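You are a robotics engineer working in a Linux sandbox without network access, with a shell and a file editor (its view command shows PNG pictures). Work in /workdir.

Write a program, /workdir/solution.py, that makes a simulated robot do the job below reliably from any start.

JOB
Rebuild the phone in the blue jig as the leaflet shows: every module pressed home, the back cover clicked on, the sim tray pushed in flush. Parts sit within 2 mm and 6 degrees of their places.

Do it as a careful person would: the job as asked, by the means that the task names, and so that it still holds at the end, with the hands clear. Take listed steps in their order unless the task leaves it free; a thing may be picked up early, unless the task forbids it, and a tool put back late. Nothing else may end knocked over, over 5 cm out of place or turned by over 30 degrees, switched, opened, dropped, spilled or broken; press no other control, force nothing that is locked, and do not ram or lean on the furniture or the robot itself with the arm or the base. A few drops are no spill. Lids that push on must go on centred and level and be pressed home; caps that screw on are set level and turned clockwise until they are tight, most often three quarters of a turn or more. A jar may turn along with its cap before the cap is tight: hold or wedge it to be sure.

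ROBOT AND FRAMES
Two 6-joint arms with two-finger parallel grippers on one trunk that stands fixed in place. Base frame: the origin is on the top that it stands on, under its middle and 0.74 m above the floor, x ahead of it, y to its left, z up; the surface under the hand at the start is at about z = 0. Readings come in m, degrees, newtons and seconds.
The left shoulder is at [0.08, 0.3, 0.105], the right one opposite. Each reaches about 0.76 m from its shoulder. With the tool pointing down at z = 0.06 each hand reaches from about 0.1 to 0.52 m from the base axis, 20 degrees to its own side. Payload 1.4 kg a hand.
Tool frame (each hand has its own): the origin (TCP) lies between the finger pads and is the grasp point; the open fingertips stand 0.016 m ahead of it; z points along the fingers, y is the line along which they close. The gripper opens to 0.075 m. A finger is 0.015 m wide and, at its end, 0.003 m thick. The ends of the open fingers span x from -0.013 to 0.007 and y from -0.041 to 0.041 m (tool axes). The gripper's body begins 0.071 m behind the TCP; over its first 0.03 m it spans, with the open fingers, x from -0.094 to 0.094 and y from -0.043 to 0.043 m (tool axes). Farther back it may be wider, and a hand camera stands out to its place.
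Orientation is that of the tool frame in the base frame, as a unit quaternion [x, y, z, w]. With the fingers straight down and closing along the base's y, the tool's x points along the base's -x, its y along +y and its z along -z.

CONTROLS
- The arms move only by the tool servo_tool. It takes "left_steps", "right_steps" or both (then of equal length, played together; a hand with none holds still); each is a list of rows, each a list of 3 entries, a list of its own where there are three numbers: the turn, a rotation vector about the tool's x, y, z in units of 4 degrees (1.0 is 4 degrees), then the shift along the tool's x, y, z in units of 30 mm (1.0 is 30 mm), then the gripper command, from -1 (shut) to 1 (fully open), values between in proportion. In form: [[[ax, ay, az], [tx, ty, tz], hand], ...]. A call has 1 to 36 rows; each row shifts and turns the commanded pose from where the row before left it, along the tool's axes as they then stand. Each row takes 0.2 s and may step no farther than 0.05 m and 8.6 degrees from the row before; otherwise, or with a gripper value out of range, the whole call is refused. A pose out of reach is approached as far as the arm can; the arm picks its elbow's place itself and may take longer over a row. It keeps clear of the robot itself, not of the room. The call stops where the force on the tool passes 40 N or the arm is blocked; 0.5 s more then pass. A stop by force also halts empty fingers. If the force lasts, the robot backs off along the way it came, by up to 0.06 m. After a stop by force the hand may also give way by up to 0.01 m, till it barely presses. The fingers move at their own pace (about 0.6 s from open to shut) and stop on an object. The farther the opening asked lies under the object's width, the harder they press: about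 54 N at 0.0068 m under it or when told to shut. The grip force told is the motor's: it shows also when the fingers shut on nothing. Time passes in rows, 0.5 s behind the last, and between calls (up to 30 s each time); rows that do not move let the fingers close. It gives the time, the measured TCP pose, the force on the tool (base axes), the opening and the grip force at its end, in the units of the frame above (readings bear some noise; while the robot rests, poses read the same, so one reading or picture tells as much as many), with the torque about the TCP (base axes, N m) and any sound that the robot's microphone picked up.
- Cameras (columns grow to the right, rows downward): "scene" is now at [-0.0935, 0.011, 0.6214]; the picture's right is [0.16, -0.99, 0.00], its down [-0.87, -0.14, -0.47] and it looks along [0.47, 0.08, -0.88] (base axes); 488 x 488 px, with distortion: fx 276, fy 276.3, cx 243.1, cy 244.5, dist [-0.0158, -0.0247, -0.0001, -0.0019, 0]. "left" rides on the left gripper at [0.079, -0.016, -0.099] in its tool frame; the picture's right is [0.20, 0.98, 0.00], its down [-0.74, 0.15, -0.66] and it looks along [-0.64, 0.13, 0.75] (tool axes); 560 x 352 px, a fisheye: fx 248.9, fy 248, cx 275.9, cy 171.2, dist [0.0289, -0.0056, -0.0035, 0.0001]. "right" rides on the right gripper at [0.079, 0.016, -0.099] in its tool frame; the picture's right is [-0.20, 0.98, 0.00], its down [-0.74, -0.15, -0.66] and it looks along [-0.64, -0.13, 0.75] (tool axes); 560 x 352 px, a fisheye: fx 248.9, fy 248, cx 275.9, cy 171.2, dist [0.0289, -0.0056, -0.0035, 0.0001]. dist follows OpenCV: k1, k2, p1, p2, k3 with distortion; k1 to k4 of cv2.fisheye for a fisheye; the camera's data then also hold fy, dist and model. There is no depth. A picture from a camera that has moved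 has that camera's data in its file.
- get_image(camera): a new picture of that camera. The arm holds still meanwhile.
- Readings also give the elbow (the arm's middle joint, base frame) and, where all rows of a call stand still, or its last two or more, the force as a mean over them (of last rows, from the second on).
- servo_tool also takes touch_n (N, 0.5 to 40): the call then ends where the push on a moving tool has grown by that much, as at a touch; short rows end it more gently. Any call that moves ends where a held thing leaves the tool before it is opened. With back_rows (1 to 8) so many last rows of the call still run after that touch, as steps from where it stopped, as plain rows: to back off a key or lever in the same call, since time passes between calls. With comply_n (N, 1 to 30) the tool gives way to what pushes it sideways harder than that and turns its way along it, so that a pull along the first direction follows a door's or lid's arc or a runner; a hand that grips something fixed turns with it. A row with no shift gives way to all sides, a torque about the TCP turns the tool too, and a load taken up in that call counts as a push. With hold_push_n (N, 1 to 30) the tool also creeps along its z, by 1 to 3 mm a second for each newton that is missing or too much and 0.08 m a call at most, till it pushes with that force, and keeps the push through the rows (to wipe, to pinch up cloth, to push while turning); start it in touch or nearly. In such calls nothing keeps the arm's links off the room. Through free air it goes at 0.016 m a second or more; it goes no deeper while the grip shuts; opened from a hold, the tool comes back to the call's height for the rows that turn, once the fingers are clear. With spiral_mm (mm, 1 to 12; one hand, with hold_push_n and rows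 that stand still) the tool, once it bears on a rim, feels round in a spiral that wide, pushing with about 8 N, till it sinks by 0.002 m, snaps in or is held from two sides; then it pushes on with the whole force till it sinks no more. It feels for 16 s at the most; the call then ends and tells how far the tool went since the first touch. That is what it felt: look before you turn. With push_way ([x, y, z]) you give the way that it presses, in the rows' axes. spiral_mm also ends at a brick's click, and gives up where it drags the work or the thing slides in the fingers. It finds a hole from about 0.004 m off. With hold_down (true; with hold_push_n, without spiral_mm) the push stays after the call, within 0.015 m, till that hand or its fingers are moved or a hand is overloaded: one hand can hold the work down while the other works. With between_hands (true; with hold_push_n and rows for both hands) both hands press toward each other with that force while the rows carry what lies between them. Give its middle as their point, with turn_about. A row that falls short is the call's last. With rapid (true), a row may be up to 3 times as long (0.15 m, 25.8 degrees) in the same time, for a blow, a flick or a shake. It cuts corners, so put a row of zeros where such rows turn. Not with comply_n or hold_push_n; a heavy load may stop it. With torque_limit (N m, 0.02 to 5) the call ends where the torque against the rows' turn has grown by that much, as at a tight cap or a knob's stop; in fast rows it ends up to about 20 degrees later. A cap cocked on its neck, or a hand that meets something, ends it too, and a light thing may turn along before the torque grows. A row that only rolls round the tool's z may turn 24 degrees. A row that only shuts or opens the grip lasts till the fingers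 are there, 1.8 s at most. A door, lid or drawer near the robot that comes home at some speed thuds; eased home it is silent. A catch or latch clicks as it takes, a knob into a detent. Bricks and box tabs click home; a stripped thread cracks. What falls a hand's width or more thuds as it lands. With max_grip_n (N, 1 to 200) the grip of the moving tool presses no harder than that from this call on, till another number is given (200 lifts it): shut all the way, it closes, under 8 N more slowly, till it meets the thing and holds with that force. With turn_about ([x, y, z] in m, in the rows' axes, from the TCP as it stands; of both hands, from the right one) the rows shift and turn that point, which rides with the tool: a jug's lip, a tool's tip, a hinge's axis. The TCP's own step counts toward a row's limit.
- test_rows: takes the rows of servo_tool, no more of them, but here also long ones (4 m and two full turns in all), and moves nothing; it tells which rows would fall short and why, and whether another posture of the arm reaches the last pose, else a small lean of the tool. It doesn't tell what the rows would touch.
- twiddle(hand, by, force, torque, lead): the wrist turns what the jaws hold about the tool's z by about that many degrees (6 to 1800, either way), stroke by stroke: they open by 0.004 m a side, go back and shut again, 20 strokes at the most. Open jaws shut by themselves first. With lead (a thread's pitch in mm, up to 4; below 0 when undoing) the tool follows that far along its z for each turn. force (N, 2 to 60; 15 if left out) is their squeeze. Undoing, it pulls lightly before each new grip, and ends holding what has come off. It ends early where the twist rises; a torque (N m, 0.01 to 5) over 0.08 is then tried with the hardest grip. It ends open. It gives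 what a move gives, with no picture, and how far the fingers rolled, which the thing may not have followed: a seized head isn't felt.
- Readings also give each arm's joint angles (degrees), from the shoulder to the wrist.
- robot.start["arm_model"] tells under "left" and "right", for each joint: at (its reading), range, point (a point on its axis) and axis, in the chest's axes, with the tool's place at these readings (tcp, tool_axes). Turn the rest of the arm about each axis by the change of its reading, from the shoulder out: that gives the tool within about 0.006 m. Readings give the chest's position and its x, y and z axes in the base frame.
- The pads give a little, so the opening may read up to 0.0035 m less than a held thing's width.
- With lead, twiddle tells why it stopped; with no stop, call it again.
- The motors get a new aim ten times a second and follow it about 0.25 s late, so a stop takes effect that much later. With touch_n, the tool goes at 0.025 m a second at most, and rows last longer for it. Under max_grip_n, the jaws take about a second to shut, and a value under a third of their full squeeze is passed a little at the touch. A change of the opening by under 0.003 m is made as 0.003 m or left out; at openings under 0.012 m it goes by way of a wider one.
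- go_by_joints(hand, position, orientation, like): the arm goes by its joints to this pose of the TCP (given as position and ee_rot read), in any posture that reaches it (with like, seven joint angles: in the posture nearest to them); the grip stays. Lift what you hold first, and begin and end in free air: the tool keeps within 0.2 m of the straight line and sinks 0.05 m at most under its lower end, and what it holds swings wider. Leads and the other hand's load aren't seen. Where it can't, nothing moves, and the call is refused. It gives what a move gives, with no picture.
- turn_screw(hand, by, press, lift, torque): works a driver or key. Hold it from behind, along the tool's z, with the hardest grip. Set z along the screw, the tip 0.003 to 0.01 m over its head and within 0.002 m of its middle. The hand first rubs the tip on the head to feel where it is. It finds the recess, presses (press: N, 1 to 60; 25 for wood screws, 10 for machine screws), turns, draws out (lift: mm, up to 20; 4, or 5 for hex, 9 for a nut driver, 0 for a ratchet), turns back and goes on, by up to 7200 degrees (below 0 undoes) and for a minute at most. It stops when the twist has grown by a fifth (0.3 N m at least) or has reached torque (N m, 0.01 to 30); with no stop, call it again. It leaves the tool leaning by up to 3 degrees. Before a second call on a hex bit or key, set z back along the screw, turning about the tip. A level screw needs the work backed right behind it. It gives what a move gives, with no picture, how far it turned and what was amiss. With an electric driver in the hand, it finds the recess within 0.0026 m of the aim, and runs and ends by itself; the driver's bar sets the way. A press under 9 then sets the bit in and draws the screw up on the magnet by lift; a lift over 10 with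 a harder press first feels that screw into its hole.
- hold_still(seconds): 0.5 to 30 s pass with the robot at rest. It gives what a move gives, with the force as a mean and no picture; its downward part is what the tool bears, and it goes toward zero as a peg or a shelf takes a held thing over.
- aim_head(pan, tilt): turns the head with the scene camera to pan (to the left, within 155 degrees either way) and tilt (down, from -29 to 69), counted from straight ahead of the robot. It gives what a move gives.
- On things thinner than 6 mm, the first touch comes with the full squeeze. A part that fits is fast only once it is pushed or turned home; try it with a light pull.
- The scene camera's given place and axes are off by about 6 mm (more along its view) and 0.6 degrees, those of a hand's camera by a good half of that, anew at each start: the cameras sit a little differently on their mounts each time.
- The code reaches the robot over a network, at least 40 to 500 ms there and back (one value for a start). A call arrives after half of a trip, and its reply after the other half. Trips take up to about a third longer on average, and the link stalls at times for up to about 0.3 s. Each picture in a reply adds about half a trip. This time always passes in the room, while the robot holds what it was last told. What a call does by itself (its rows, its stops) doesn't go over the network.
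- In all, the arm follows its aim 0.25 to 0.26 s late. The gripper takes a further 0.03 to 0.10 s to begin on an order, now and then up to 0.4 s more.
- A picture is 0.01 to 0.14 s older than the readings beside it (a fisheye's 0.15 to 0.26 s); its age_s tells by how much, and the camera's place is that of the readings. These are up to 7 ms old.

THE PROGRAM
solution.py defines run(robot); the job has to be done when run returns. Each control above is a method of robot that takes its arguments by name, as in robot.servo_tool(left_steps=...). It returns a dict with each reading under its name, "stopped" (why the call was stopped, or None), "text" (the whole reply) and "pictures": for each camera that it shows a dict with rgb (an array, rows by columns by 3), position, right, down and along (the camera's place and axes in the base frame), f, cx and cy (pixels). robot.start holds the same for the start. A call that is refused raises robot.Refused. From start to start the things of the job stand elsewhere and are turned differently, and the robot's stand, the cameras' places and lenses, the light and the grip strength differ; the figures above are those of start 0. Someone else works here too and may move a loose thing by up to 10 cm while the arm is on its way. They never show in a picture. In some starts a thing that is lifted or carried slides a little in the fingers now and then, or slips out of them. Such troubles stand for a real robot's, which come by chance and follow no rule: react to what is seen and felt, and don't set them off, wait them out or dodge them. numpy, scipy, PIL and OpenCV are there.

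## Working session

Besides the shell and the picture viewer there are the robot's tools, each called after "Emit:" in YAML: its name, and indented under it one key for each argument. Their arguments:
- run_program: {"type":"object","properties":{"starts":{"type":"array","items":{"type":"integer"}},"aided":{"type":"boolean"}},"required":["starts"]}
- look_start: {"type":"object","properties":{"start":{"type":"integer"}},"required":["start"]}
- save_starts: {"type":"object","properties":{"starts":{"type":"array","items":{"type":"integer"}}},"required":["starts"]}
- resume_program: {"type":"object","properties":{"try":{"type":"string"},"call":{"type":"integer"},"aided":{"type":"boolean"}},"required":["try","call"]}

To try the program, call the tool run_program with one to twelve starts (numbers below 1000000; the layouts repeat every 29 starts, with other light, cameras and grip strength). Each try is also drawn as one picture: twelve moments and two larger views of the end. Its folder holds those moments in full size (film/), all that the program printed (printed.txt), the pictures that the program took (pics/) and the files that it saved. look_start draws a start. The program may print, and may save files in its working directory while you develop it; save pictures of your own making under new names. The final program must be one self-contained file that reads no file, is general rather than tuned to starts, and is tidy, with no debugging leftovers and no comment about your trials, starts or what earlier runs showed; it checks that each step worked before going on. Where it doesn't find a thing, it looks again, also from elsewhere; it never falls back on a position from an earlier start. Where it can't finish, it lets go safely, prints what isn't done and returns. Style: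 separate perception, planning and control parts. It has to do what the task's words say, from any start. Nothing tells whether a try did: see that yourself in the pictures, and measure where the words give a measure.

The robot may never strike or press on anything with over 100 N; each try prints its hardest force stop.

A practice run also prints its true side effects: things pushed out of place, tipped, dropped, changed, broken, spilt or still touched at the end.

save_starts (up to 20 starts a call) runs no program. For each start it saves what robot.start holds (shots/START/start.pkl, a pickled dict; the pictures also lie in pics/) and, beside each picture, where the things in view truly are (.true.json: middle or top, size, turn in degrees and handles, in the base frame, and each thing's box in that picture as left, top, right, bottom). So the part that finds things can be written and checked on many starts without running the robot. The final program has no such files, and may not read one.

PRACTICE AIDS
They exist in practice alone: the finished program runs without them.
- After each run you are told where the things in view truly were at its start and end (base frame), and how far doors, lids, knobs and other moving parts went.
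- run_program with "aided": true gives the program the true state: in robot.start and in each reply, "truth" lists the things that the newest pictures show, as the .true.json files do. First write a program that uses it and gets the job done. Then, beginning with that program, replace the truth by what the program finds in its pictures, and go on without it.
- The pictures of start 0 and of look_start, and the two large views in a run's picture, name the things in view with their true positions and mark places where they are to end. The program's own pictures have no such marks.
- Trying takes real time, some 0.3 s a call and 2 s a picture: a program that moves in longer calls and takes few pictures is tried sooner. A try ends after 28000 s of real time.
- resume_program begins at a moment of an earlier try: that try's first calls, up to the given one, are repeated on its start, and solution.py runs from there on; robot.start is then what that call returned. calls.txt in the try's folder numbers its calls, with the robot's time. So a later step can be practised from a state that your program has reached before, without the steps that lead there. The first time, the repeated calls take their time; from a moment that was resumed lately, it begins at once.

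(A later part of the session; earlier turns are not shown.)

```bash
cd /workdir && cat src/a_geometry.py src/b_models.py
```

```text
from dataclasses import dataclass, field

import cv2
import numpy as np
import scipy.sparse as sparse
from scipy.optimize import least_squares
from scipy.spatial import ConvexHull
from scipy.spatial.transform import Rotation


# ----------------------------------------------------------------------------
# Geometry. Lengths are in mm, angles in degrees, poses are 4 x 4 matrices.
# ----------------------------------------------------------------------------

def pose(shift=(0, 0, 0), turn=(0, 0, 0)):
    """Pose from a shift and a rotation vector."""
    result = np.eye(4)
    result[:3, :3] = Rotation.from_rotvec(turn, degrees=True).as_matrix()
    result[:3, 3] = shift
    return result


def flat_pose(x, y, z=0.0, yaw=0.0):
    return pose((x, y, z), (0, 0, yaw))


def hand_pose(point, yaw, pitch=0.0):
    """Fingers down at a point. At yaw 0 they close along y and the camera looks toward +x;
    a positive pitch leans the fingers the way the camera looks."""
    return flat_pose(*point, yaw) @ pose(turn=(0, 180 - pitch, 0))


def inverse(frame):
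    result = np.eye(4)
    result[:3, :3] = frame[:3, :3].T
    result[:3, 3] = -frame[:3, :3].T @ frame[:3, 3]
    return result


def carry(frame, points):
    return np.asarray(points, float) @ frame[:3, :3].T + frame[:3, 3]


def turn_of(frame):
    return Rotation.from_matrix(frame[..., :3, :3]).as_rotvec(degrees=True)


def twist_of(frame):
    """Shift and rotation vector of a pose, as six numbers."""
    return np.r_[frame[:3, 3], turn_of(frame)]


def yaw_of(frame):
    return np.degrees(np.arctan2(frame[1, 0] - frame[0, 1], frame[0, 0] + frame[1, 1]))


def wrap(angle, period=360.0):
    return (angle + period / 2) % period - period / 2


class Solid:
    """A convex piece of a model: the hull of some points, in one colour.
    With a `floor` colour it is a hollow in the pieces listed before it."""

    def __init__(self, points, colour, floor=None):
        points = np.asarray(points, float)
        planes = ConvexHull(points).equations
        planes = planes[np.unique(planes.round(5) + 0.0, axis=0, return_index=True)[1]]
        self.points, self.colour, self.floor = points, colour, floor
        self.normals, self.offsets = planes[:, :3], -planes[:, 3]
        low, high = points.min(0), points.max(0)
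        steps = [np.linspace(a, b, 2 + int((b - a) / 20)) for a, b in zip(low, high)]
        self.cage = np.stack(np.meshgrid(*steps), -1).reshape(-1, 3)


def prism(outline, z0, z1, colour):
    return Solid([(x, y, z) for x, y in outline for z in (z0, z1)], colour)


def rounded(size_x, size_y, radius, steps=4):
    """Outline of a rectangle with round corners, counter-clockwise."""
    outline = []
    for quarter, (sx, sy) in enumerate([(1, 1), (-1, 1), (-1, -1), (1, -1)]):
        for angle in np.radians(90 * quarter + np.linspace(0, 90, steps if radius else 1)):
            outline.append((sx * (size_x / 2 - radius) + radius * np.cos(angle),
                            sy * (size_y / 2 - radius) + radius * np.sin(angle)))
    return np.array(outline)


def box(x, y, size_x, size_y, z0, z1, colour, radius=0.0):
    return prism(rounded(size_x, size_y, radius) + (x, y), z0, z1, colour)


def span(x0, x1, y0, y1, z0, z1, colour):
    return box((x0 + x1) / 2, (y0 + y1) / 2, abs(x1 - x0), abs(y1 - y0), z0, z1, colour)


def disc(x, y, diameter, z0, z1, colour):
    angles = np.radians(np.arange(0, 360, 22.5))
    radius = 1.013 * diameter / 2
    return prism(np.c_[x + radius * np.cos(angles), y + radius * np.sin(angles)], z0, z1, colour)


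def ring(outer, inner, z0, z1, colour):
    """The wall between two outlines with equally many points."""
    return [prism([outer[i - 1], outer[i], inner[i], inner[i - 1]], z0, z1, colour)
            for i in range(len(outer))]


def moved(solids, frame):
    return [Solid(carry(frame, solid.points), solid.colour, solid.floor) for solid in solids]


def surface(solids, places):
    """Height of the solids' top over level places, hollows aside."""
    heights = np.zeros(len(places))
    for solid in solids:
        if solid.floor is None:
            gaps, slopes = solid.offsets - places @ solid.normals[:, :2].T, solid.normals[:, 2]
            levels = gaps / np.where(abs(slopes) < 1e-6, 1e-6, slopes)
            top, bottom = levels[:, slopes > -1e-6].min(1), levels[:, slopes <= -1e-6].max(1)
            heights = np.maximum(heights, np.where(top > bottom, top, 0))
    return heights


# ----------------------------------------------------------------------------
# Models of the things. Each has its origin in the middle of its underside and,
# once built in, its axes along the jig's: y toward the phone's camera end.
# ----------------------------------------------------------------------------

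COLOURS = {
    "table": (185, 150, 100), "finger": (62, 60, 58), "blue": (55, 125, 215), "pad": (62, 62, 62),
    "screw": (205, 205, 205), "case": (165, 165, 165), "deck": (150, 152, 156), "rib": (62, 62, 64),
    "slot": (15, 15, 15), "pink": (200, 155, 170), "post": (170, 130, 140), "green": (40, 125, 70),
    "navy": (70, 95, 170), "chip": (65, 65, 68), "die": (100, 100, 108), "gold": (220, 175, 60),
    "steel": (200, 200, 202), "copper": (215, 125, 65), "white": (225, 225, 215), "black": (55, 55, 55),
    "red": (190, 55, 50), "glass": (50, 52, 65), "yellow": (240, 200, 60), "orange": (230, 140, 40),
    "teal": (65, 165, 160), "print": (130, 130, 130),
}

POST_TOP = 14.0
DECK = 28.0
POCKETS = [  # middle, size and floor
    (-5.5, -12.3, 43.5, 47.9, 25.4), (0, -57.1, 54.2, 12.1, 25.4), (-14, -43.7, 26.3, 12.7, 25.4),
    (6.4, -43.7, 12.7, 12.7, 25.5), (18.6, 55.1, 14.7, 14.4, 24.6), (1.9, 55.1, 13.4, 13.3, 25.1),
    (-16.6, 55, 18.2, 11.2, 25.2)]


def jig_solids():
    solids = [box(0, 0, 83.5, 180.2, 0, 5.7, "blue"), box(0, 0, 51.9, 144.5, 5.7, 22, "pad")]
    for a in (1, -1):
        solids.append(span(-16, 16, 66.6 * a, 72.2 * a, 5.7, 26.9, "blue"))
        for b in (1, -1):
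            solids += [disc(34.2 * a, 82.4 * b, 5.6, 5.7, 7.5, "screw"),
                       span(30.6 * a, 36.1 * a, 44.2 * b, 58.2 * b, 5.7, 26.9, "blue")]
    outer, inner = rounded(56.75, 128.75, 3.75, 3), rounded(55, 127, 2.85, 3)
    solids += [box(0, 0, 60, 132, 22.4, DECK - 0.07, "case", 5.4), prism(inner, 26, DECK, "deck")]
    for x, y, size_x, size_y, _ in POCKETS:
        low, high = rounded(size_x, size_y, 0) + (x, y), rounded(size_x + 2.15, size_y + 2.15, 0) + (x, y)
        solids.append(Solid([(*p, DECK - 0.7) for p in low] + [(*p, DECK + 0.02) for p in high], "rib", "deck"))
    for x, y, size_x, size_y, floor in POCKETS:
        solids.append(Solid(box(x, y, size_x, size_y, floor, DECK - 0.68, "rib").points, "rib", "deck"))
    solids += ring(outer, inner, 25, 30, "rib")
    solids += [box(0, y, 55.2, 1.24, 27, 29.05, "rib") for y in (46.35, 12.2)]
    return solids + [span(-30.03, -29, 20.7, 37.5, 25.2, 27.15, "slot")]


def finger_solids(opening, margin=0.0):
    """Both fingers in the tip's axes: the tool's, moved to the middle of the fingertips' edge."""
    sections = [(-0.8, -6, 6, -0.14, 2.7), (-27.3, -30.7, 5.7, 0.83, 7.66), (-67.7, -56.7, 6, 3.3, 24.4)]
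    corners = [[(x, 0.5065 * opening + y, z + margin) for x in (back - margin, front + margin)
                for y in (inner - margin, outer + margin)] for z, back, front, inner, outer in sections]
    return [Solid(np.array(lower + upper) * (1, side, 1), "finger")
            for side in (1, -1) for lower, upper in zip(corners, corners[1:])]


TIP_IN_TOOL = pose((-0.8, 0, 16.5))
TIP_LENGTH = 12.0
WIDEST = 75.0
PALM = [span(-30, 9, -80, 80, -96, -62, "finger")]


@dataclass(eq=False)
class Part:
    """`grips` are ways to hold it: the axis across which the fingers close, the place of the
    fingertips' middle, and the width there. `post` is its stand's place and size on its rest."""
    name: str
    solids: list
    rest: str
    post: tuple
    seat: tuple
    grips: list
    presses: tuple = ((0, 0),)

    def __post_init__(self):
        points = np.vstack([solid.points for solid in self.solids])
        self.size = np.ptp(points, axis=0)


def camera_solids(side, barrel, glass, colour):
    return [box(0, 0, side, side, 0, 5.1, "steel"), disc(0, 0, barrel, 1, 7.8, colour), disc(0, 0, glass, 1, 7.9, "glass")]


PORT_BOARD = Part(
    "port board",
    [box(0, 0, 53.7, 11.5, 0, 1.35, "navy"), box(22.3, 2.2, 7.6, 6.3, 0.5, 2.3, "gold"),
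     box(11, 0, 6, 7.9, 0.5, 4.3, "chip"), box(0, -1.5, 8.4, 7.4, 0.5, 4.2, "steel"),
     box(-17.1, 0, 11.9, 7.9, 0.5, 4.3, "chip")],
    "module rest", (-45.1, -42.1, 34.6, 7.6), (0, -57.1, 25.4), [("y", (0, 0, -1.4), 11.5)])
MAIN_BOARD = Part(
    "main board",
    [box(0, 0, 53.7, 32.1, 0, 1.6, "green"), box(-10, 0, 23, 19, 1, 3.65, "chip"), box(-10, 0, 12.1, 12.2, 1, 3.75, "die"),
     box(15, 8, 13.8, 9.9, 1, 3.55, "chip"), box(22.3, -11.2, 6.6, 6, 1, 1.9, "gold")],
    "board rest", (-45, 30, 37.3, 23), (0, 29.3, DECK), [("y", (0, 0, -1.2), 32)])
RADIO_SHIELD = Part(
    "radio shield",
    [box(0, 0, 16.8, 12.9, 0, 2.8, "copper", 1.5)] + [box(x, 0, 1.1, 1.1, 1, 2.83, "black") for x in (-4, 4)],
    "board rest", (60.1, -40.1, 10.4, 8.2), (15, 37.3, 29.5), [("y", (0, 0, 0), 13), ("x", (0, 0, 0), 17)])
SHIELD_PLATE = Part(
    "shield plate",
    [box(0, 0, 26.1, 22.1, 0, 3, "steel", 1.5)] +
    [box(x, y, 1.1, 1.1, 1, 3.03, "black") for x in (-8, 0, 8) for y in (-6, 6)],
    "board rest", (-55, -28.2, 17.2, 14.7), (-10, 29.3, 29.5), [("y", (0, 0, 0), 22)])
EARPIECE = Part(
    "earpiece", [box(0, 0, 17.1, 9.9, 0, 6, "white", 0.8), box(0, 0, 12.8, 4.8, 1, 6.05, "chip")],
    "board rest", (60.2, -2.1, 11.4, 7.2), (-16.6, 55, 25.2), [("y", (0, 0, 3.2), 10)])
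SMALL_CAMERA = Part(
    "small camera", camera_solids(11.5, 10.1, 5.75, "red"),
    "board rest", (60.2, 36, 7.7, 7.9), (1.9, 55.1, 25.1), [("y", (0, 0, 2.3), 11.5), ("x", (0, 0, 2.3), 11.5)])
LARGE_CAMERA = Part(
    "large camera", camera_solids(12.5, 10.9, 6.7, "black"),
    "board rest", (18, 36, 8.6, 8.3), (18.6, 55.1, 24.6), [("y", (0, 0, 2.3), 12.5), ("x", (0, 0, 2.3), 12.5)])
MOTOR = Part(
    "vibration motor", [disc(0, 0, 11.3, 0, 5.7, "gold"), disc(0, 0, 7, 1, 5.8, "chip")],
    "module rest", (14.1, -2, 7.6, 7.5), (6.4, -43.7, 25.5), [("y", (0, 0, 2.9), 11.3), ("x", (0, 0, 2.9), 11.3)])
LOUDSPEAKER = Part(
    "loudspeaker", [box(0, 0, 25.7, 11.9, 0, 6.4, "black", 1), box(0, 0, 18.3, 8.3, 1, 6.5, "steel")],
    "module rest", (14.1, -42.1, 17.8, 7.7), (-14, -43.7, 25.4), [("y", (0, 0, 3.5), 12)])
BATTERY = Part(
    "battery", [span(-21.25, 21.25, -23.6, 17.4, 0, 6, "chip"), span(-21.25, 21.25, 17.4, 23.6, 0, 6, "yellow")],
    "module rest", (-46.1, 24.2, 28, 33), (-5.5, -12.3, 25.4), [("x", (0, 0, 3), 42.5), ("y", (0, 0, 3), 47)])
LINK_STRIP = Part(
    "link strip",
    [box(0, 0, 8.4, 76, 0, 2.25, "orange")] + [box(0, y, 7.9, 7.7, 2.25, 4.6, "steel") for y in (-34.2, 34.2)],
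    "module rest", (60.3, 4, 5.4, 47.4), (22.3, -18, 29), [("x", (0, 0, -0.5), 8.4)], ((0, -34.2), (0, 34.2)))
BACK_COVER = Part(
    "back cover",
    [box(0, 0, 59.5, 132, 0, 7.6, "teal", 5.7), box(10.6, 54.7, 33.8, 18.2, 1, 7.7, "black", 4.7),
     disc(18.9, 54.7, 12.1, 1, 7.8, "steel"), disc(2.5, 54.7, 10.8, 1, 7.8, "steel"),
     disc(18.9, 54.7, 9.4, 1, 7.85, "glass"), disc(2.5, 54.7, 8.35, 1, 7.85, "glass")],
    None, None, (0, 0, DECK), [("x", (0, 0, 2.5), 60)])
SIM_TRAY = Part(
    "sim tray",
    [span(-12.6, 15.1, -8.05, 8.05, 0, 1.45, "steel"), span(-15.1, -12.6, -8, 8, 0, 1.75, "teal"),
     span(-8, 7.8, -5.5, 5.5, 0.5, 1.55, "white"), span(-2.8, 6.3, -3.85, 3.85, 0.5, 1.6, "gold")],
    "board rest", (2, -28.2, 19.8, 11.5), (-15, 29.1, 25.4), [("y", (-9, 0, -1), 16)])

LEAFLET_ORDER = [PORT_BOARD, MAIN_BOARD, RADIO_SHIELD, SHIELD_PLATE, EARPIECE, SMALL_CAMERA, LARGE_CAMERA,
                 MOTOR, LOUDSPEAKER, BATTERY, LINK_STRIP, BACK_COVER, SIM_TRAY]


def rest_solids(name):
    return [box(0, 0, 170, 120, 0, 5.4, "pink")] + [
        box(*part.post, 5.4, POST_TOP, "post") for part in LEAFLET_ORDER if part.rest == name]


FIXTURES = {"jig": jig_solids(), "board rest": rest_solids("board rest"), "module rest": rest_solids("module rest")}
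```

```bash
cd /workdir && cat src/c_vision.py src/d_search.py
```

```text
# ----------------------------------------------------------------------------
# Perception: cameras, drawing of models, and fitting them to pictures.
# ----------------------------------------------------------------------------

class Lens:
    """Projection of one camera, with a table of rays, several to a pixel."""

    FINE = 2

    def __init__(self, picture):
        self.focal = np.array([picture["f"], picture["fy"]], float)
        self.centre = np.array([picture["cx"], picture["cy"]], float)
        self.dist = np.array(picture["dist"], float)
        self.fisheye = picture["model"] == "fisheye"
        self.height, self.width = picture["rgb"].shape[:2]
        n = self.FINE
        row, column = np.mgrid[:self.height * n, :self.width * n]
        fine = np.stack([column + (row % n + 0.5) / n, row + (n - 0.5 - column % n) / n], -1) / n - 0.5
        self.fine_rays = np.ascontiguousarray(np.moveaxis(self.rays(fine), -1, 0), np.float32)
        self.pixel_rays = self.rays(np.stack(np.mgrid[:self.height, :self.width][::-1], -1))
        self.usable = self.pixel_rays[..., 2] > np.cos(np.radians(60))

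    def _bend(self, flat):
        """Distorted image coordinates of ideal ones."""
        r2 = (flat ** 2).sum(-1, keepdims=True)
        if self.fisheye:
            return flat * (1 + r2 * np.polyval(self.dist[::-1], r2))
        k1, k2, p1, p2, k3 = self.dist
        x, y = flat[..., :1], flat[..., 1:]
        skew = np.concatenate([2 * p1 * x * y + p2 * (r2 + 2 * x * x),
                               2 * p2 * x * y + p1 * (r2 + 2 * y * y)], -1)
        return flat * (1 + r2 * np.polyval([k3, k2, k1], r2)) + skew

    def project(self, points):
        """Pixels of points given in the camera's axes."""
        if self.fisheye:
            off_axis = np.maximum(np.linalg.norm(points[..., :2], axis=-1, keepdims=True), 1e-9)
            flat = points[..., :2] / off_axis * np.minimum(np.arctan2(off_axis, points[..., 2:]), 1.6)
        else:
            flat = np.clip(points[..., :2] / np.maximum(points[..., 2:], 1e-3), -1.1, 1.1)
        return self._bend(flat) * self.focal + self.centre

    def rays(self, pixels):
        """Unit directions of pixels, in the camera's axes."""
        bent = (np.asarray(pixels, float) - self.centre) / self.focal
        flat = bent.copy()
        for _ in range(6):
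            flat += bent - self._bend(flat)
        size = np.maximum(np.linalg.norm(flat, axis=-1, keepdims=True), 1e-9)
        angle = size if self.fisheye else np.arctan(size)
        return np.concatenate([flat / size * np.sin(angle), np.cos(angle)], -1)


@dataclass
class Body:
    """A model in a camera's view. `freedom` is how far it may be off (shift and
    turn in its own axes, about `pivot`); None holds it. A `mask` only hides."""
    solids: list
    pose: np.ndarray
    freedom: tuple = None
    pivot: tuple = (0, 0, 0)
    mask: bool = False
    covariance: np.ndarray = None
    match: float = 0.0
    evidence: float = 0.0
    pixels: int = 0


def window_of(lens, bodies, margin):
    """The part of the picture that holds these bodies, as a pair of slices."""
    pixels = np.vstack([lens.project(carry(body.pose, solid.cage))
                        for body in bodies for solid in body.solids])
    size = (lens.width, lens.height)
    low = np.clip(pixels.min(0) - margin, 0, size).astype(int)
    high = np.clip(pixels.max(0) + margin + 1, 0, size).astype(int)
    return slice(low[1], high[1]), slice(low[0], high[0])


class Drawing:
    """Bodies ray-cast into a window. Faces of a body that have one colour and
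    one direction form a patch; patch 0 is the background."""

    def __init__(self, lens, bodies, window):
        n = lens.FINE
        rows, columns = window
        rays = lens.fine_rays[:, rows.start * n:rows.stop * n, columns.start * n:columns.stop * n]
        self.shape = rows.stop - rows.start, columns.stop - columns.start
        self.fine = n
        self.nearness = np.zeros(rays.shape[1:], np.float32)
        self.patch = np.zeros(rays.shape[1:], np.int32)
        patches = {(-1, "table", 0, 0, 1): 0}
        corner = np.array([columns.start, rows.start])
        for index, body in enumerate(bodies):
            eye = inverse(body.pose)[:3, 3]
            cages = lens.project(carry(body.pose, np.vstack([solid.cage for solid in body.solids])))
            starts = np.cumsum([0] + [len(solid.cage) for solid in body.solids[:-1]])
            lows = np.maximum((np.minimum.reduceat(cages, starts) - corner - 1) * n, 0).astype(int)
            highs = np.maximum((np.maximum.reduceat(cages, starts) - corner + 2) * n, 0).astype(int)
            for solid, low, high in zip(body.solids, lows, highs):
                area = slice(low[1], high[1]), slice(low[0], high[0])
                gap = solid.offsets - solid.normals @ eye
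                front = gap < 0
                if self.patch[area].size == 0 or not front.any():
                    continue
                slopes = solid.normals @ body.pose[:3, :3].T / np.where(abs(gap) < 1e-6, 1e-6, gap)[:, None]
                local = rays[(slice(None),) + area]
                entries = np.tensordot(slopes[front].astype(np.float32), local, 1)
                exits = np.tensordot(slopes[~front].astype(np.float32), local, 1)
                enter, leave, present = entries.min(0), exits.max(0), self.nearness[area]
                if solid.floor is None:
                    hit = enter > np.maximum(leave, present)
                    normals, face, depth = solid.normals[front], entries[:, hit].argmin(0), enter
                else:
                    hit = (enter > present) & (leave < present)
                    normals, face, depth = -solid.normals[~front], exits[:, hit].argmax(0), leave
                keys = [(index, solid.floor if solid.floor and normal[2] > 0.99 else solid.colour,
                         *np.round(normal * 1.2).astype(int).tolist()) for normal in normals]
                present[hit] = depth[hit]
                self.patch[area][hit] = np.array([patches.setdefault(key, len(patches)) for key in keys])[face]
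        self.keys = list(patches)
        self.owner = np.array([key[0] for key in patches])
        self.colours = np.array([np.multiply(COLOURS[key[1]], 1.0 if key[4] > 0 else 0.6) for key in patches])

    def coarse(self, fine_map):
        return cv2.resize(fine_map.astype(np.float32), self.shape[::-1], interpolation=cv2.INTER_AREA)

    def paint(self, colours=None):
        return self.coarse((self.colours if colours is None else colours).astype(np.float32)[self.patch])

    def share(self, indices):
        """How much of each pixel shows one of these bodies."""
        return self.coarse(np.isin(self.owner, indices)[self.patch])

    def cover(self):
        """Sparse matrix: how much of each pixel shows each patch."""
        height, width = self.shape
        n = self.fine
        patches = self.patch.reshape(height, n, width, n).transpose(0, 2, 1, 3).ravel()
        matrix = sparse.csr_matrix((np.full(patches.size, 1 / n ** 2), patches,
                                    np.arange(0, patches.size + 1, n * n)), (height * width, len(self.owner)))
        matrix.sum_duplicates()
        return matrix

    def foremost(self, reach):
        """Nearness and body of the nearest surface within reach of each pixel."""
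        nearness = self.nearness[::self.fine, ::self.fine]
        owner = self.owner[self.patch[::self.fine, ::self.fine]]
        code = np.floor(nearness * 1e7) * 16 + owner + 1
        code = cv2.dilate(code, np.ones((2 * reach + 1,) * 2, np.uint8))
        return code // 16 / 1e7, (code % 16).astype(int) - 1


def soften(image, sigma):
    return cv2.GaussianBlur(image, (0, 0), sigma, borderType=cv2.BORDER_REPLICATE)


def grow(mask, reach):
    return cv2.dilate(mask.astype(np.uint8), np.ones((2 * reach + 1,) * 2, np.uint8)) > 0


def image_flow(lens, body, points):
    """Pixels that points of a body move per mm of its shift and degree of its turn."""
    pivot = body.pose @ pose(body.pivot)
    axes, lever = pivot[:3, :3].T, points - pivot[:3, 3]
    motions = [np.broadcast_to(axis, points.shape) for axis in axes]
    motions += [np.radians(np.cross(axis, lever)) for axis in axes]
    here = lens.project(points)
    return np.stack([(lens.project(points + 0.01 * motion) - here) / 0.01 for motion in motions], -1)


def visible_area(lens, drawing, bodies, window, reach):
    hidden = drawing.share([i for i, body in enumerate(bodies) if body.mask]) > 0
    return lens.usable[window] & ~grow(hidden, reach)


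def texture(image, scale, reach=3.0):
    """Local contrasts of brightness and hue, at a reduced size."""
    logarithm = np.log(image + 20)
    grey = logarithm.mean(-1, keepdims=True)
    mixed = (0.6 * grey + 1.6 * (logarithm - grey)).astype(np.float32)
    if scale > 1:
        height, width = mixed.shape[0] // scale, mixed.shape[1] // scale
        mixed = cv2.resize(mixed[:height * scale, :width * scale], (width, height), interpolation=cv2.INTER_AREA)
    return soften(mixed, 0.6) - soften(mixed, reach)


def align_body(lens, image, bodies, body, reach, scale):
    """Rough alignment from up to `reach` pixels off: small tiles of the drawing are
    matched all around their places, and the pose that suits most of them is taken."""
    half, radius = 5, int(np.ceil(reach / scale))
    window = window_of(lens, [body], (half + 2) * scale)
    window = tuple(slice(part.start // scale * scale, part.stop // scale * scale) for part in window)
    if min(part.stop - part.start for part in window) < (2 * half + 2) * scale:
        return 0.0
    drawing = Drawing(lens, [other for other in bodies if not other.mask], window)
    index = [other is body for other in bodies if not other.mask].index(True)
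    drawn = texture(drawing.paint(), scale)
    border = radius + half
    seen = cv2.copyMakeBorder(texture(image, scale), *[border] * 4, cv2.BORDER_CONSTANT)
    nearness, owner = (layer[scale // 2::scale, scale // 2::scale] for layer in drawing.foremost(2 * scale))
    clear = visible_area(lens, Drawing(lens, bodies, window), bodies, window, 3 * scale)
    strength = np.linalg.norm(np.stack(np.gradient(drawn, axis=(0, 1)), -1), axis=(2, 3))
    strength *= (owner == index) & clear[scale // 2::scale, scale // 2::scale]
    spots = np.argwhere(strength[half:-half, half:-half] > 0.04) + half
    if len(spots) < 12:
        return 0.0
    spots = spots[np.random.default_rng(0).permutation(len(spots))[:160]]
    origin = np.array([window[0].start, window[1].start]) // scale
    scores = []
    for row, column in spots:
        tile = drawn[row - half:row + half + 1, column - half:column + half + 1]
        top, left = origin + (row, column)
        area = seen[top:top + 2 * border + 1, left:left + 2 * border + 1]
        power = cv2.boxFilter((area ** 2).sum(-1), -1, tile.shape[:2], normalize=False)[half:-half, half:-half]
        own = (tile ** 2).sum()
        scores.append(cv2.matchTemplate(area, tile, cv2.TM_CCORR) / np.sqrt(own * (power + 0.15 * own)))
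    scores = np.array(scores).reshape(len(spots), -1)
    liking = np.exp(9 * (scores - 0.5)) + 0.3
    shifts = np.stack(np.mgrid[-radius:radius + 1, -radius:radius + 1][::-1], -1).reshape(-1, 2).astype(float)
    pixels = (spots + origin)[:, ::-1] * scale + (scale - 1) / 2
    flow = image_flow(lens, body, lens.rays(pixels) / nearness[tuple(spots.T)][:, None]) / scale
    stiffness = np.diag(1 / np.square(body.freedom))
    gain = np.linalg.solve(np.einsum("pia,pib->ab", flow, flow) / len(spots) + 0.02 * stiffness, flow.mean(0).T)
    votes = soften(np.log(liking).mean(0).reshape(2 * radius + 1, -1), 1.2).ravel()
    step = gain @ shifts[np.argmax(votes - 0.01 * np.einsum("si,ai,ab,bj,sj->s", shifts, gain, stiffness, gain, shifts))]
    for width in (4, 3, 3, 2, 2, 2, 1.4, 1.4, 1.4, 1, 1, 1, 1):
        apart = shifts - (flow @ step)[:, None]
        belief = liking * np.exp(-(apart ** 2).sum(-1) / (2 * width ** 2))
        belief /= belief.sum(1, keepdims=True) + 1e-9
        mean = np.einsum("ps,psi->pi", belief, apart)
        scatter = (apart * belief[..., None]).transpose(0, 2, 1) @ apart - mean[:, :, None] * mean[:, None]
        values, vectors = np.linalg.eigh(np.eye(2) - scatter / width ** 2)
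        firmness = vectors * values.clip(0.25, 1)[:, None] @ vectors.transpose(0, 2, 1)
        trust = 0.2 / width ** 2
        information = trust * np.einsum("pia,pij,pjb->ab", flow, firmness, flow) + stiffness
        step = step + np.linalg.solve(information, trust * np.einsum("pia,pi->a", flow, mean) - stiffness @ step)
    body.pose = body.pose @ pose(body.pivot) @ pose(step[:3], step[3:]) @ inverse(pose(body.pivot))
    return float((belief * scores).sum(1).mean())


class Comparison:
    """A drawing set against the picture. The patches' colours, a slowly changing
    light and the sharpness are fitted first, so that only the geometry is left to differ."""

    BLUR = 0.7
    LIGHT_REACH = 5.0
    COLOUR_TRUST = 0.6

    def __init__(self, lens, image, bodies, window):
        self.drawing = drawing = Drawing(lens, bodies, window)
        self.seen = image[window]
        prior = soften(drawing.paint(), self.BLUR)
        seams = (cv2.morphologyEx(drawing.patch.astype(np.float32), cv2.MORPH_GRADIENT, np.ones((3, 3), np.uint8)) > 0)
        self.valid = visible_area(lens, drawing, bodies, window, 3) & grow(drawing.coarse(seams) > 0, 2)
        model = self._fit_colours(prior)
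        self.slope = np.stack(np.gradient(model, axis=(1, 0)), -1)
        crispness = model - soften(model, 0.9)
        amount = ((self.seen - model) * crispness)[self.valid].sum() / ((crispness[self.valid] ** 2).sum() + 1)
        self.model = model + np.clip(amount, -1.0, 1.0) * crispness
        self.error = self.seen - self.model
        contrast = cv2.dilate(np.linalg.norm(self.slope, axis=(2, 3)), np.ones((3, 3), np.uint8))
        self.weight = self.valid / (50 + (0.2 * contrast) ** 2 + soften((self.error ** 2).sum(-1), 0.8))

    def _fit_colours(self, prior):
        drawing, used = self.drawing, self.valid.ravel()
        gain = (self.seen[self.valid].sum(0) + 1) / (prior[self.valid].sum(0) + 1)
        expected = drawing.colours * gain
        taps = cv2.getGaussianKernel(5, self.BLUR).ravel()
        height, width = drawing.shape
        down, across = (sparse.diags(taps, np.arange(-2, 3), (size, size)) for size in drawing.shape)
        cover = (sparse.kron(down, sparse.eye(width), "csr")[used] @
                 (sparse.kron(sparse.eye(height), across, "csr") @ drawing.cover()))
        cover = sparse.diags(1 / np.asarray(cover.sum(1)).ravel()) @ cover
        normal = (cover.T @ cover).toarray() + self.COLOUR_TRUST * np.eye(len(expected))
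        weight = self.valid[..., None].astype(np.float32)
        brightness = soften(self.seen * weight, self.LIGHT_REACH) + 0.5
        self.light = np.ones_like(prior)
        for _ in range(3):
            target = (self.seen / self.light)[self.valid]
            self.colours = np.linalg.solve(normal, cover.T @ target + self.COLOUR_TRUST * expected).clip(1)
            model = soften(drawing.paint(self.colours), self.BLUR)
            self.light = brightness / (soften(model * weight, self.LIGHT_REACH) + 0.5)
        return model * self.light


def fit_bodies(lens, image, bodies, rounds=4, focus=None):
    """Fine alignment: move the free bodies until their drawing agrees with the picture."""
    free = [(i, body, body.pose.copy()) for i, body in enumerate(bodies) if body.freedom is not None]
    for _ in range(rounds):
        window = window_of(lens, focus or [body for _, body, _ in free], 5)
        if min(part.stop - part.start for part in window) < 8:
            return
        state = Comparison(lens, image, bodies, window)
        nearness, owner = state.drawing.foremost(3)
        seen_slope = np.stack(np.gradient(state.seen, axis=(1, 0)), -1)
        largest = 0.0
        for index, body, start in free:
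            mine = (owner == index) & state.valid
            flow = image_flow(lens, body, lens.pixel_rays[window][mine] / nearness[mine, None])
            change = -(state.slope[mine] @ flow)
            weighted = change * state.weight[mine, None, None] / 4
            information = np.einsum("pca,pcb->ab", weighted, change)
            pull = np.einsum("pca,pc->a", weighted, state.error[mine])
            stiffness = 1 / np.square(body.freedom)
            pivot = body.pose @ pose(body.pivot)
            offset = twist_of(inverse(start @ pose(body.pivot)) @ pivot)
            covariance = np.linalg.inv(information + np.diag(stiffness))
            step = covariance @ (1.3 * pull - stiffness * offset)
            body.pose = pivot @ pose(step[:3], step[3:]) @ inverse(pose(body.pivot))
            body.covariance = covariance
            body.pixels = int(mine.sum())
            body.match = float((seen_slope[mine] * state.slope[mine]).sum() /
                               (np.linalg.norm(seen_slope[mine]) * np.linalg.norm(state.slope[mine]) + 1e-9))
            largest = max(largest, np.sqrt(np.square(flow @ step).sum() / max(body.pixels, 1)))
        if largest < 0.04:
            return


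def weigh_evidence(lens, image, bodies, body):
    """How much better the picture agrees with the models' own colours with this body than without."""
    window = window_of(lens, [body], 8)
    if min(part.stop - part.start for part in window) < 8:
        return 0.0
    drawings = [Drawing(lens, group, window) for group in (bodies, [other for other in bodies if other is not body])]
    area = grow(drawings[0].share([[other is body for other in bodies].index(True)]) > 0.5, 2)
    area &= visible_area(lens, drawings[0], bodies, window, 1)
    if area.sum() < 40:
        return 0.0
    seen, *drawn = (texture(picture, 1, 4.0)[area].ravel()
                    for picture in [image[window]] + [soften(drawing.paint(), 0.7) for drawing in drawings])
    present, absent = (seen @ one / (np.linalg.norm(seen) * np.linalg.norm(one) + 1e-9) for one in drawn)
    return float(present - max(absent, 0))


def camera_pose(picture):
    """Where a picture says that its camera was."""
    result = np.eye(4)
    result[:3, :3] = Rotation.from_matrix(np.c_[picture["right"], picture["down"], picture["along"]]).as_matrix()
    result[:3, 3] = np.multiply(picture["position"], 1000)
    return result


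def top_view(lens, image, camera, area, height, cell):
    """The picture laid onto a level plane: rows run along y, columns along x."""
    x, y = np.meshgrid(np.arange(area[0], area[1], cell), np.arange(area[2], area[3], cell))
    points = carry(inverse(camera), np.stack([x, y, np.full(x.shape, height)], -1))
    pixels = lens.project(points).astype(np.float32)
    inside = cv2.remap(lens.usable.astype(np.uint8), pixels, None, cv2.INTER_NEAREST) * (points[..., 2] > 0)
    return cv2.remap(image, pixels, None, cv2.INTER_LINEAR, borderMode=cv2.BORDER_REPLICATE), inside > 0, pixels


def top_drawing(solids, cell):
    """A model seen from straight above, in the layout of `top_view`, and where it has features."""
    radius = max(np.linalg.norm(solid.points[:, :2], axis=1).max() for solid in solids)
    half, distance = int(radius / cell) + 6, 5000.0
    lens = Lens({"f": distance / cell, "fy": distance / cell, "cx": half, "cy": half, "dist": np.zeros(5),
                 "model": "plain", "rgb": np.empty((2 * half + 1, 2 * half + 1))})
    drawing = Drawing(lens, [Body(solids, pose((0, 0, distance), (180, 0, 0)))], (slice(0, 2 * half + 1),) * 2)
    return drawing.paint()[::-1], grow(drawing.share([0])[::-1] > 0, 3)


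def propose_places(lens, image, camera, solids, area, height, cell, count):
    """Likeliest places (x, y, yaw) of a model lying level in an area, best first."""
    drawn, outline = top_drawing(solids, cell)
    half = len(drawn) // 2
    wider = np.add(area, np.multiply([-1, 1, -1, 1], half * cell))
    seen, inside, _ = top_view(lens, image, camera, wider, height, cell)
    seen, drawn = texture(seen, 1, 6.0) * inside[..., None], texture(drawn, 1, 6.0) * outline[..., None]
    energy, own = (seen ** 2).sum(-1), (drawn ** 2).sum()
    yaws = np.linspace(-180, 180, 4 * max(6, half // 2), endpoint=False)
    scores = []
    for yaw in yaws:
        turn = cv2.getRotationMatrix2D((half, half), -yaw, 1)
        tile, shape = (cv2.warpAffine(layer, turn, outline.shape) for layer in (drawn, outline.astype(np.float32)))
        power = cv2.matchTemplate(energy, shape, cv2.TM_CCORR).clip(0)
        scores.append(cv2.matchTemplate(seen, tile, cv2.TM_CCORR) / np.sqrt(own * (power + 0.2 * own)))
    scores, places, near = np.array(scores), [], max(2, half // 4)
    for _ in range(count):
        turn, row, column = np.unravel_index(scores.argmax(), scores.shape)
        places.append((area[0] + column * cell, area[2] + row * cell, yaws[turn], scores.max()))
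        scores[abs(wrap(yaws - yaws[turn])) < 50, max(row - near, 0):row + near, max(column - near, 0):column + near] = -1
    return places
```

```bash
cd /workdir && cat src/e_estimate.py src/f_scene.py src/g_plan.py
```

```text
# ----------------------------------------------------------------------------
# Perception: where the arms and the fixtures truly are.
# ----------------------------------------------------------------------------

class Chain:
    """The joints of one arm, as the robot describes them. Works on stacks of angles."""

    ELBOW_UP = (0, 20, 95, 65, 90, 0)

    def __init__(self, model, chest):
        self.used = np.linalg.norm(model["axis"], axis=1) > 0.5
        self.at, self.limits = (np.array(model[key], float)[self.used] for key in ("at", "range"))
        self.points = (np.array(model["point"])[self.used] + chest) * 1000
        self.axes = np.array(model["axis"])[self.used]
        self.axes /= np.linalg.norm(self.axes, axis=1, keepdims=True)
        self.screws = np.zeros((6, 4, 4))
        self.screws[:, :3, :3] = np.cross(np.eye(3), self.axes[:, None])
        self.screws[:, :3, 3] = np.cross(self.points, self.axes)
        self.tool = np.eye(4)
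        self.tool[:3, :3] = Rotation.from_matrix(np.transpose(model["tool_axes"])).as_matrix()
        self.tool[:3, 3] = np.add(model["tcp"], chest) * 1000

    def links(self, angles):
        frames = [np.broadcast_to(np.eye(4), np.shape(angles)[:-1] + (4, 4))]
        for screw, turn in zip(self.screws, np.moveaxis(np.radians(angles - self.at), -1, 0)[..., None, None]):
            frames.append(frames[-1] @ (np.eye(4) + np.sin(turn) * screw + (1 - np.cos(turn)) * (screw @ screw)))
        return frames

    def forward(self, angles):
        return self.links(angles)[-1] @ self.tool

    def solve(self, goals, seed=None):
        """Angles that put the tool at the goals, limits aside; nan where there are none."""
        shape, goals = np.shape(goals)[:-2], np.reshape(goals, (-1, 4, 4))
        angles = np.zeros((len(goals), 6)) + (self.ELBOW_UP if seed is None else seed)
        if seed is None:
            reach = goals[:, :3, 3] - self.points[0]
            angles[:, 0] = self.axes[0, 2] * np.degrees(np.arctan2(reach[:, 1], reach[:, 0]))
            left = turn_of(np.linalg.inv(self.forward(angles)) @ goals)
            angles[:, 5] = left @ self.tool[:3, :3].T @ self.axes[5]
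        for _ in range(20):
            frames = self.links(angles)
            tool = frames[-1] @ self.tool
            error = np.c_[goals[:, :3, 3] - tool[:, :3, 3], turn_of(goals @ np.linalg.inv(tool))]
            if abs(error).max() < 1e-4:
                break
            columns = []
            for frame, point, axis in zip(frames, self.points, self.axes):
                axis, lever = frame[:, :3, :3] @ axis, tool[:, :3, 3] - (frame @ [*point, 1])[:, :3]
                columns.append(np.c_[np.radians(np.cross(axis, lever)), axis])
            slope = np.stack(columns, 1)
            step = np.linalg.solve(slope @ slope.transpose(0, 2, 1) + 1e-4 * np.eye(6), slope @ error[..., None])[..., 0]
            angles += step / np.maximum(abs(step).max(1, keepdims=True) / 25, 1)
        angles[abs(error).max(1) > 0.05] = np.nan
        return wrap(angles).reshape(shape + (6,))

    def room(self, angles):
        """Degrees to the nearest joint limit."""
        return np.nan_to_num(np.minimum(angles - self.limits[:, 0], self.limits[:, 1] - angles).min(-1), nan=-180)


class Estimate:
    """Kalman filter over the arms' errors and the fixtures' places. An arm has joint
    offsets, a shifted foot, a shifted tip, and play that changes with each move."""

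    ARM_DOUBT = np.r_[[1.5] * 3, [2.5] * 3, 3, 3, 3, 0.8, 0.8, 0.3, 1.5, 1.5, 1.5, 0.4, 0.4, 0.4]
    PLAY = np.array([0.5, 0.5, 0.3, 0.18, 0.18, 0.18])
    PLACE_DOUBT = np.array([10, 10, 0.3, 2.5])

    def __init__(self, chains):
        self.chains = chains
        sizes = {**{side: 24 for side in chains}, **{name: 4 for name in FIXTURES}}
        ends = np.cumsum(list(sizes.values()))
        self.slots = {name: np.arange(end - size, end) for (name, size), end in zip(sizes.items(), ends)}
        self.state = np.zeros(ends[-1])
        self.covariance = np.diag(np.r_[np.tile(np.r_[self.ARM_DOUBT, self.PLAY], len(chains)),
                                        np.tile(self.PLACE_DOUBT, len(FIXTURES))] ** 2)

    def put(self, fixture, place):
        """Start anew with a fixture at a roughly known place."""
        slot = self.slots[fixture]
        self.state[slot] = place[0, 3], place[1, 3], 0, yaw_of(place)
        self.covariance[slot] = self.covariance[:, slot] = 0
        self.covariance[slot, slot] = self.PLACE_DOUBT ** 2

    def place(self, fixture, state=None):
        return flat_pose(*(self.state if state is None else state)[self.slots[fixture]])

    def _errors(self, side, state=None):
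        offsets, foot, tip, play = (self.state if state is None else state)[self.slots[side]].reshape(4, 6)
        base = pose(self.chains[side].points[0])
        return offsets, base @ pose(foot[:3], foot[3:]) @ inverse(base), TIP_IN_TOOL @ pose(*(tip + play).reshape(2, 3))

    def tip(self, side, angles, state=None):
        """True pose of the fingertips at these joint readings."""
        offsets, foot, tip = self._errors(side, state)
        return foot @ self.chains[side].forward(angles + offsets) @ tip

    def angles(self, side, tips):
        """Joint readings at which the fingertips truly are at these poses."""
        offsets, foot, tip = self._errors(side)
        return self.chains[side].solve(inverse(foot) @ np.asarray(tips) @ inverse(tip)) - offsets

    def stir(self, side, distance):
        """A move of this length renews the play, the more the longer it is."""
        play, kept = self.slots[side][-6:], np.exp(-(distance / 40) ** 2)
        self.state[play] *= kept
        self.covariance[play] *= kept
        self.covariance[:, play] *= kept
        self.covariance[play, play] += max(1 - kept ** 2, 0.5) * self.PLAY ** 2

    def _linearise(self, side, angles, fixture, seen):
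        def misfit(state):
            return twist_of(inverse(self.tip(side, angles, state)) @ self.place(fixture, state) @ seen)
        error, slope = misfit(self.state), np.zeros((6, len(self.state)))
        for index in np.r_[self.slots[side], self.slots[fixture]]:
            slope[:, index] = (misfit(self.state + 0.01 * np.eye(len(self.state))[index]) - error) / 0.01
        return error, slope

    def doubt(self, side, angles, fixture):
        """Standard deviations of the tip's shift and turn relative to a fixture."""
        _, slope = self._linearise(side, angles, fixture, inverse(self.place(fixture)) @ self.tip(side, angles))
        return np.sqrt(np.diag(slope @ self.covariance @ slope.T))

    def observe(self, side, angles, fixture, seen, noise):
        """Take in the tip's pose in a fixture's frame, with its covariance in the tip's axes.
        Returns how many standard deviations off it was."""
        before = self.state.copy()
        for _ in range(2):
            error, slope = self._linearise(side, angles, fixture, seen)
            error += slope @ (before - self.state)
            firmness = np.linalg.inv(slope @ self.covariance @ slope.T + noise)
            gain = self.covariance @ slope.T @ firmness
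            self.state = before - gain @ error
        self.covariance -= gain @ slope @ self.covariance
        self.covariance = (self.covariance + self.covariance.T) / 2
        return float(np.sqrt(error @ firmness @ error))


# ----------------------------------------------------------------------------
# Perception: what lies where.
# ----------------------------------------------------------------------------

WORK_AREA = (40, 600, -450, 500)


@dataclass
class Whereabouts:
    """A part's pose on its `holder`: a fixture's name, "table", or a hand's side."""
    holder: str
    pose: np.ndarray


class Scene:
    GOOD_MATCH = 0.62

    def __init__(self, robot, estimate):
        self.robot, self.estimate = robot, estimate
        self.lens = Lens(robot.start["pictures"]["scene"])
        self.parts = {part: Whereabouts(part.rest, flat_pose(*part.post[:2], POST_TOP))
                      for part in LEAFLET_ORDER if part.rest}

    def solids_of(self, fixture, without=None):
        return FIXTURES[fixture] + [solid for part, where in self.parts.items()
                                    if where.holder == fixture and part is not without
                                    for solid in moved(part.solids, where.pose)]

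    def place_of(self, part):
        where = self.parts[part]
        return where.pose if where.holder == "table" else self.estimate.place(where.holder) @ where.pose

    def find_from_afar(self, picture, solids):
        """Best place of a large thing in a picture of the scene camera, and how well it fits."""
        image, camera = picture["rgb"].astype(np.float32), camera_pose(picture)
        height = np.median([solid.points[:, 2].mean() for solid in solids])
        places = propose_places(self.lens, image, camera, solids, WORK_AREA, min(height, 16), 3, 3)
        bodies = [Body(solids, inverse(camera) @ flat_pose(x, y, 0, yaw), (8, 8, 0.5, 0.1, 0.1, 5))
                  for x, y, yaw, score in places if score > 0.75 * places[0][3]]
        for body in bodies:
            align_body(self.lens, image, [body], body, 5, 1)
            fit_bodies(self.lens, image, [body], 5)
        best = max(bodies, key=lambda body: body.match)
        place = camera @ best.pose
        return flat_pose(*place[:2, 3], 0, yaw_of(place)), best.match

    def calibrate(self, hand, image):
        """Find the open fingers in a picture of their own camera."""
        fingers = Body(finger_solids(hand.opening), hand.mount, (5, 5, 5, 0.3, 0.3, 0.3), (0, 0, -10))
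        palm = Body(PALM, hand.mount, mask=True)
        for reach, scale in ((24, 2), (6, 1)):
            align_body(hand.lens, image, [fingers, palm], fingers, reach, scale)
            palm.pose = fingers.pose
        fit_bodies(hand.lens, image, [fingers, palm], 8)
        if fingers.match > 0.75:
            hand.mount = fingers.pose
        return fingers.match > 0.75

    def look(self, hand, fixture, part=None, freedom=None):
        """Take a picture with a hand's camera, learn from it where the hand is relative to
        a fixture, and fit a part that is in view. Returns the fitted bodies."""
        image = hand.picture()
        view = inverse(hand.camera)
        place = self.estimate.place(fixture)
        doubt = self.estimate.doubt(hand.side, hand.angles, fixture)
        shift, turn = max(2.0, 2 * doubt[:3].max()), max(1.0, 2 * doubt[3:].max())
        pivot = (inverse(place) @ hand.tip)[:3, 3]
        anchor = Body(self.solids_of(fixture, part), view @ place, (shift,) * 3 + (turn,) * 3, pivot)
        bodies = [anchor, Body(finger_solids(hand.opening, 0.3) + PALM, hand.mount, mask=True)]
        subject = None
        if part is not None:
            where = self.parts[part]
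            held = where.holder == hand.side
            subject = Body(part.solids, hand.mount @ where.pose if held else view @ self.place_of(part))
            bodies.append(subject)
        stages = [(60, 3), (16, 2), (6, 1)] if shift > 6 else [(16, 2), (6, 1)] if shift > 3 else [(6, 1)]
        for reach, scale in stages:
            align_body(hand.lens, image, bodies if subject is None or held else bodies[:2], anchor, reach, scale)
        if subject is not None and not held:
            subject.pose = anchor.pose @ inverse(place) @ self.place_of(part)
        fit_bodies(hand.lens, image, bodies, 5)
        if anchor.match > self.GOOD_MATCH:
            seen = inverse(anchor.pose) @ hand.mount
            axes = np.kron(np.eye(2), seen[:3, :3])
            noise = 9 * axes.T @ anchor.covariance @ axes + 0.04 ** 2 * np.eye(6)
            anchor.surprise = self.estimate.observe(hand.side, hand.angles, fixture, seen, noise)
        if subject is not None:
            if not held:
                subject.pose = anchor.pose @ where.pose
            subject.freedom, anchor.freedom = freedom, None
            fit_bodies(hand.lens, image, bodies, 6)
            subject.evidence = weigh_evidence(hand.lens, image, bodies, subject)
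            if subject.match > self.GOOD_MATCH and subject.evidence > 0:
                where.pose = inverse(hand.mount if held else anchor.pose) @ subject.pose
        self.last = image, bodies
        return anchor, subject


# ----------------------------------------------------------------------------
# Planning: which hand takes a part, and how.
# ----------------------------------------------------------------------------

class Trouble(Exception):
    """A step did not work."""


TRAVEL_HEIGHT = 52.0
LEAST_ROOM = 3.0
LETTING_GO = 4.0


def raised(frame, height):
    return pose((0, 0, height)) @ frame


def at_height(frame, height):
    return raised(frame, height - frame[2, 3])


@dataclass
class Grasp:
    """A hand, its tip's pose in a part's frame, and the part's width between the fingers."""
    side: str
    pose: np.ndarray
    width: float
    cost: float


def leaning_pose(point, yaw, pitch):
    """Tip pose whose lower corner is at the point's height."""
    return raised(hand_pose(point, yaw, pitch), 0.4 * TIP_LENGTH * abs(np.sin(np.radians(pitch))))


def headroom(solids, tip, narrowest, widest):
    """How far a tip pose must be raised for the fingers to clear the solids at these openings."""
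    points = []
    for height in (0, 1, 2, 4, 7, 11):
        along = np.linspace(-TIP_LENGTH / 2 - 0.9 * height, TIP_LENGTH / 2, 25)
        across = np.arange(narrowest / 2 + 0.3, widest / 2 + 3.1 + 0.19 * height, 0.5)
        points.append(np.stack(np.meshgrid(along, np.r_[across, -across], -height), -1).reshape(-1, 3))
    points = carry(tip, np.vstack(points))
    return float((surface(solids, points[:, :2]) - points[:, 2]).max())


def strain(estimate, side, tips):
    """Cost of working at each set of tip poses; infinite where one is out of reach,
    at its own height or at that of travel."""
    tips = np.array([[[tip, at_height(tip, max(TRAVEL_HEIGHT, tip[2, 3]))] for tip in row] for row in tips])
    angles = estimate.angles(side, tips)
    room = estimate.chains[side].room(angles).min((1, 2))
    stretch = np.nan_to_num(np.clip(85 - angles[..., 2], 0, None)).max((1, 2))
    return np.where(room < LEAST_ROOM, np.inf, 0.15 * stretch + np.clip(8 - room, 0, None))


def grasps(estimate, part, places):
    """The ways to hold a part at all of these places, best first."""
    ways = [(leaning_pose(point, yaw, pitch), width, 6 * rank + 0.8 * abs(pitch))
            for rank, (axis, point, width) in enumerate(part.grips)
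            for yaw in {"y": (0, 180), "x": (90, -90)}[axis]
            for pitch in (0, 5, -5, 10, -10, 15, -15, 20, -20)]
    found = []
    for side in estimate.chains:
        costs = strain(estimate, side, [[place @ way[0] for place in places] for way in ways])
        found += [Grasp(side, tip, width, cost + extra) for (tip, width, cost), extra in zip(ways, costs) if extra < np.inf]
    return sorted(found, key=lambda grasp: grasp.cost)
```

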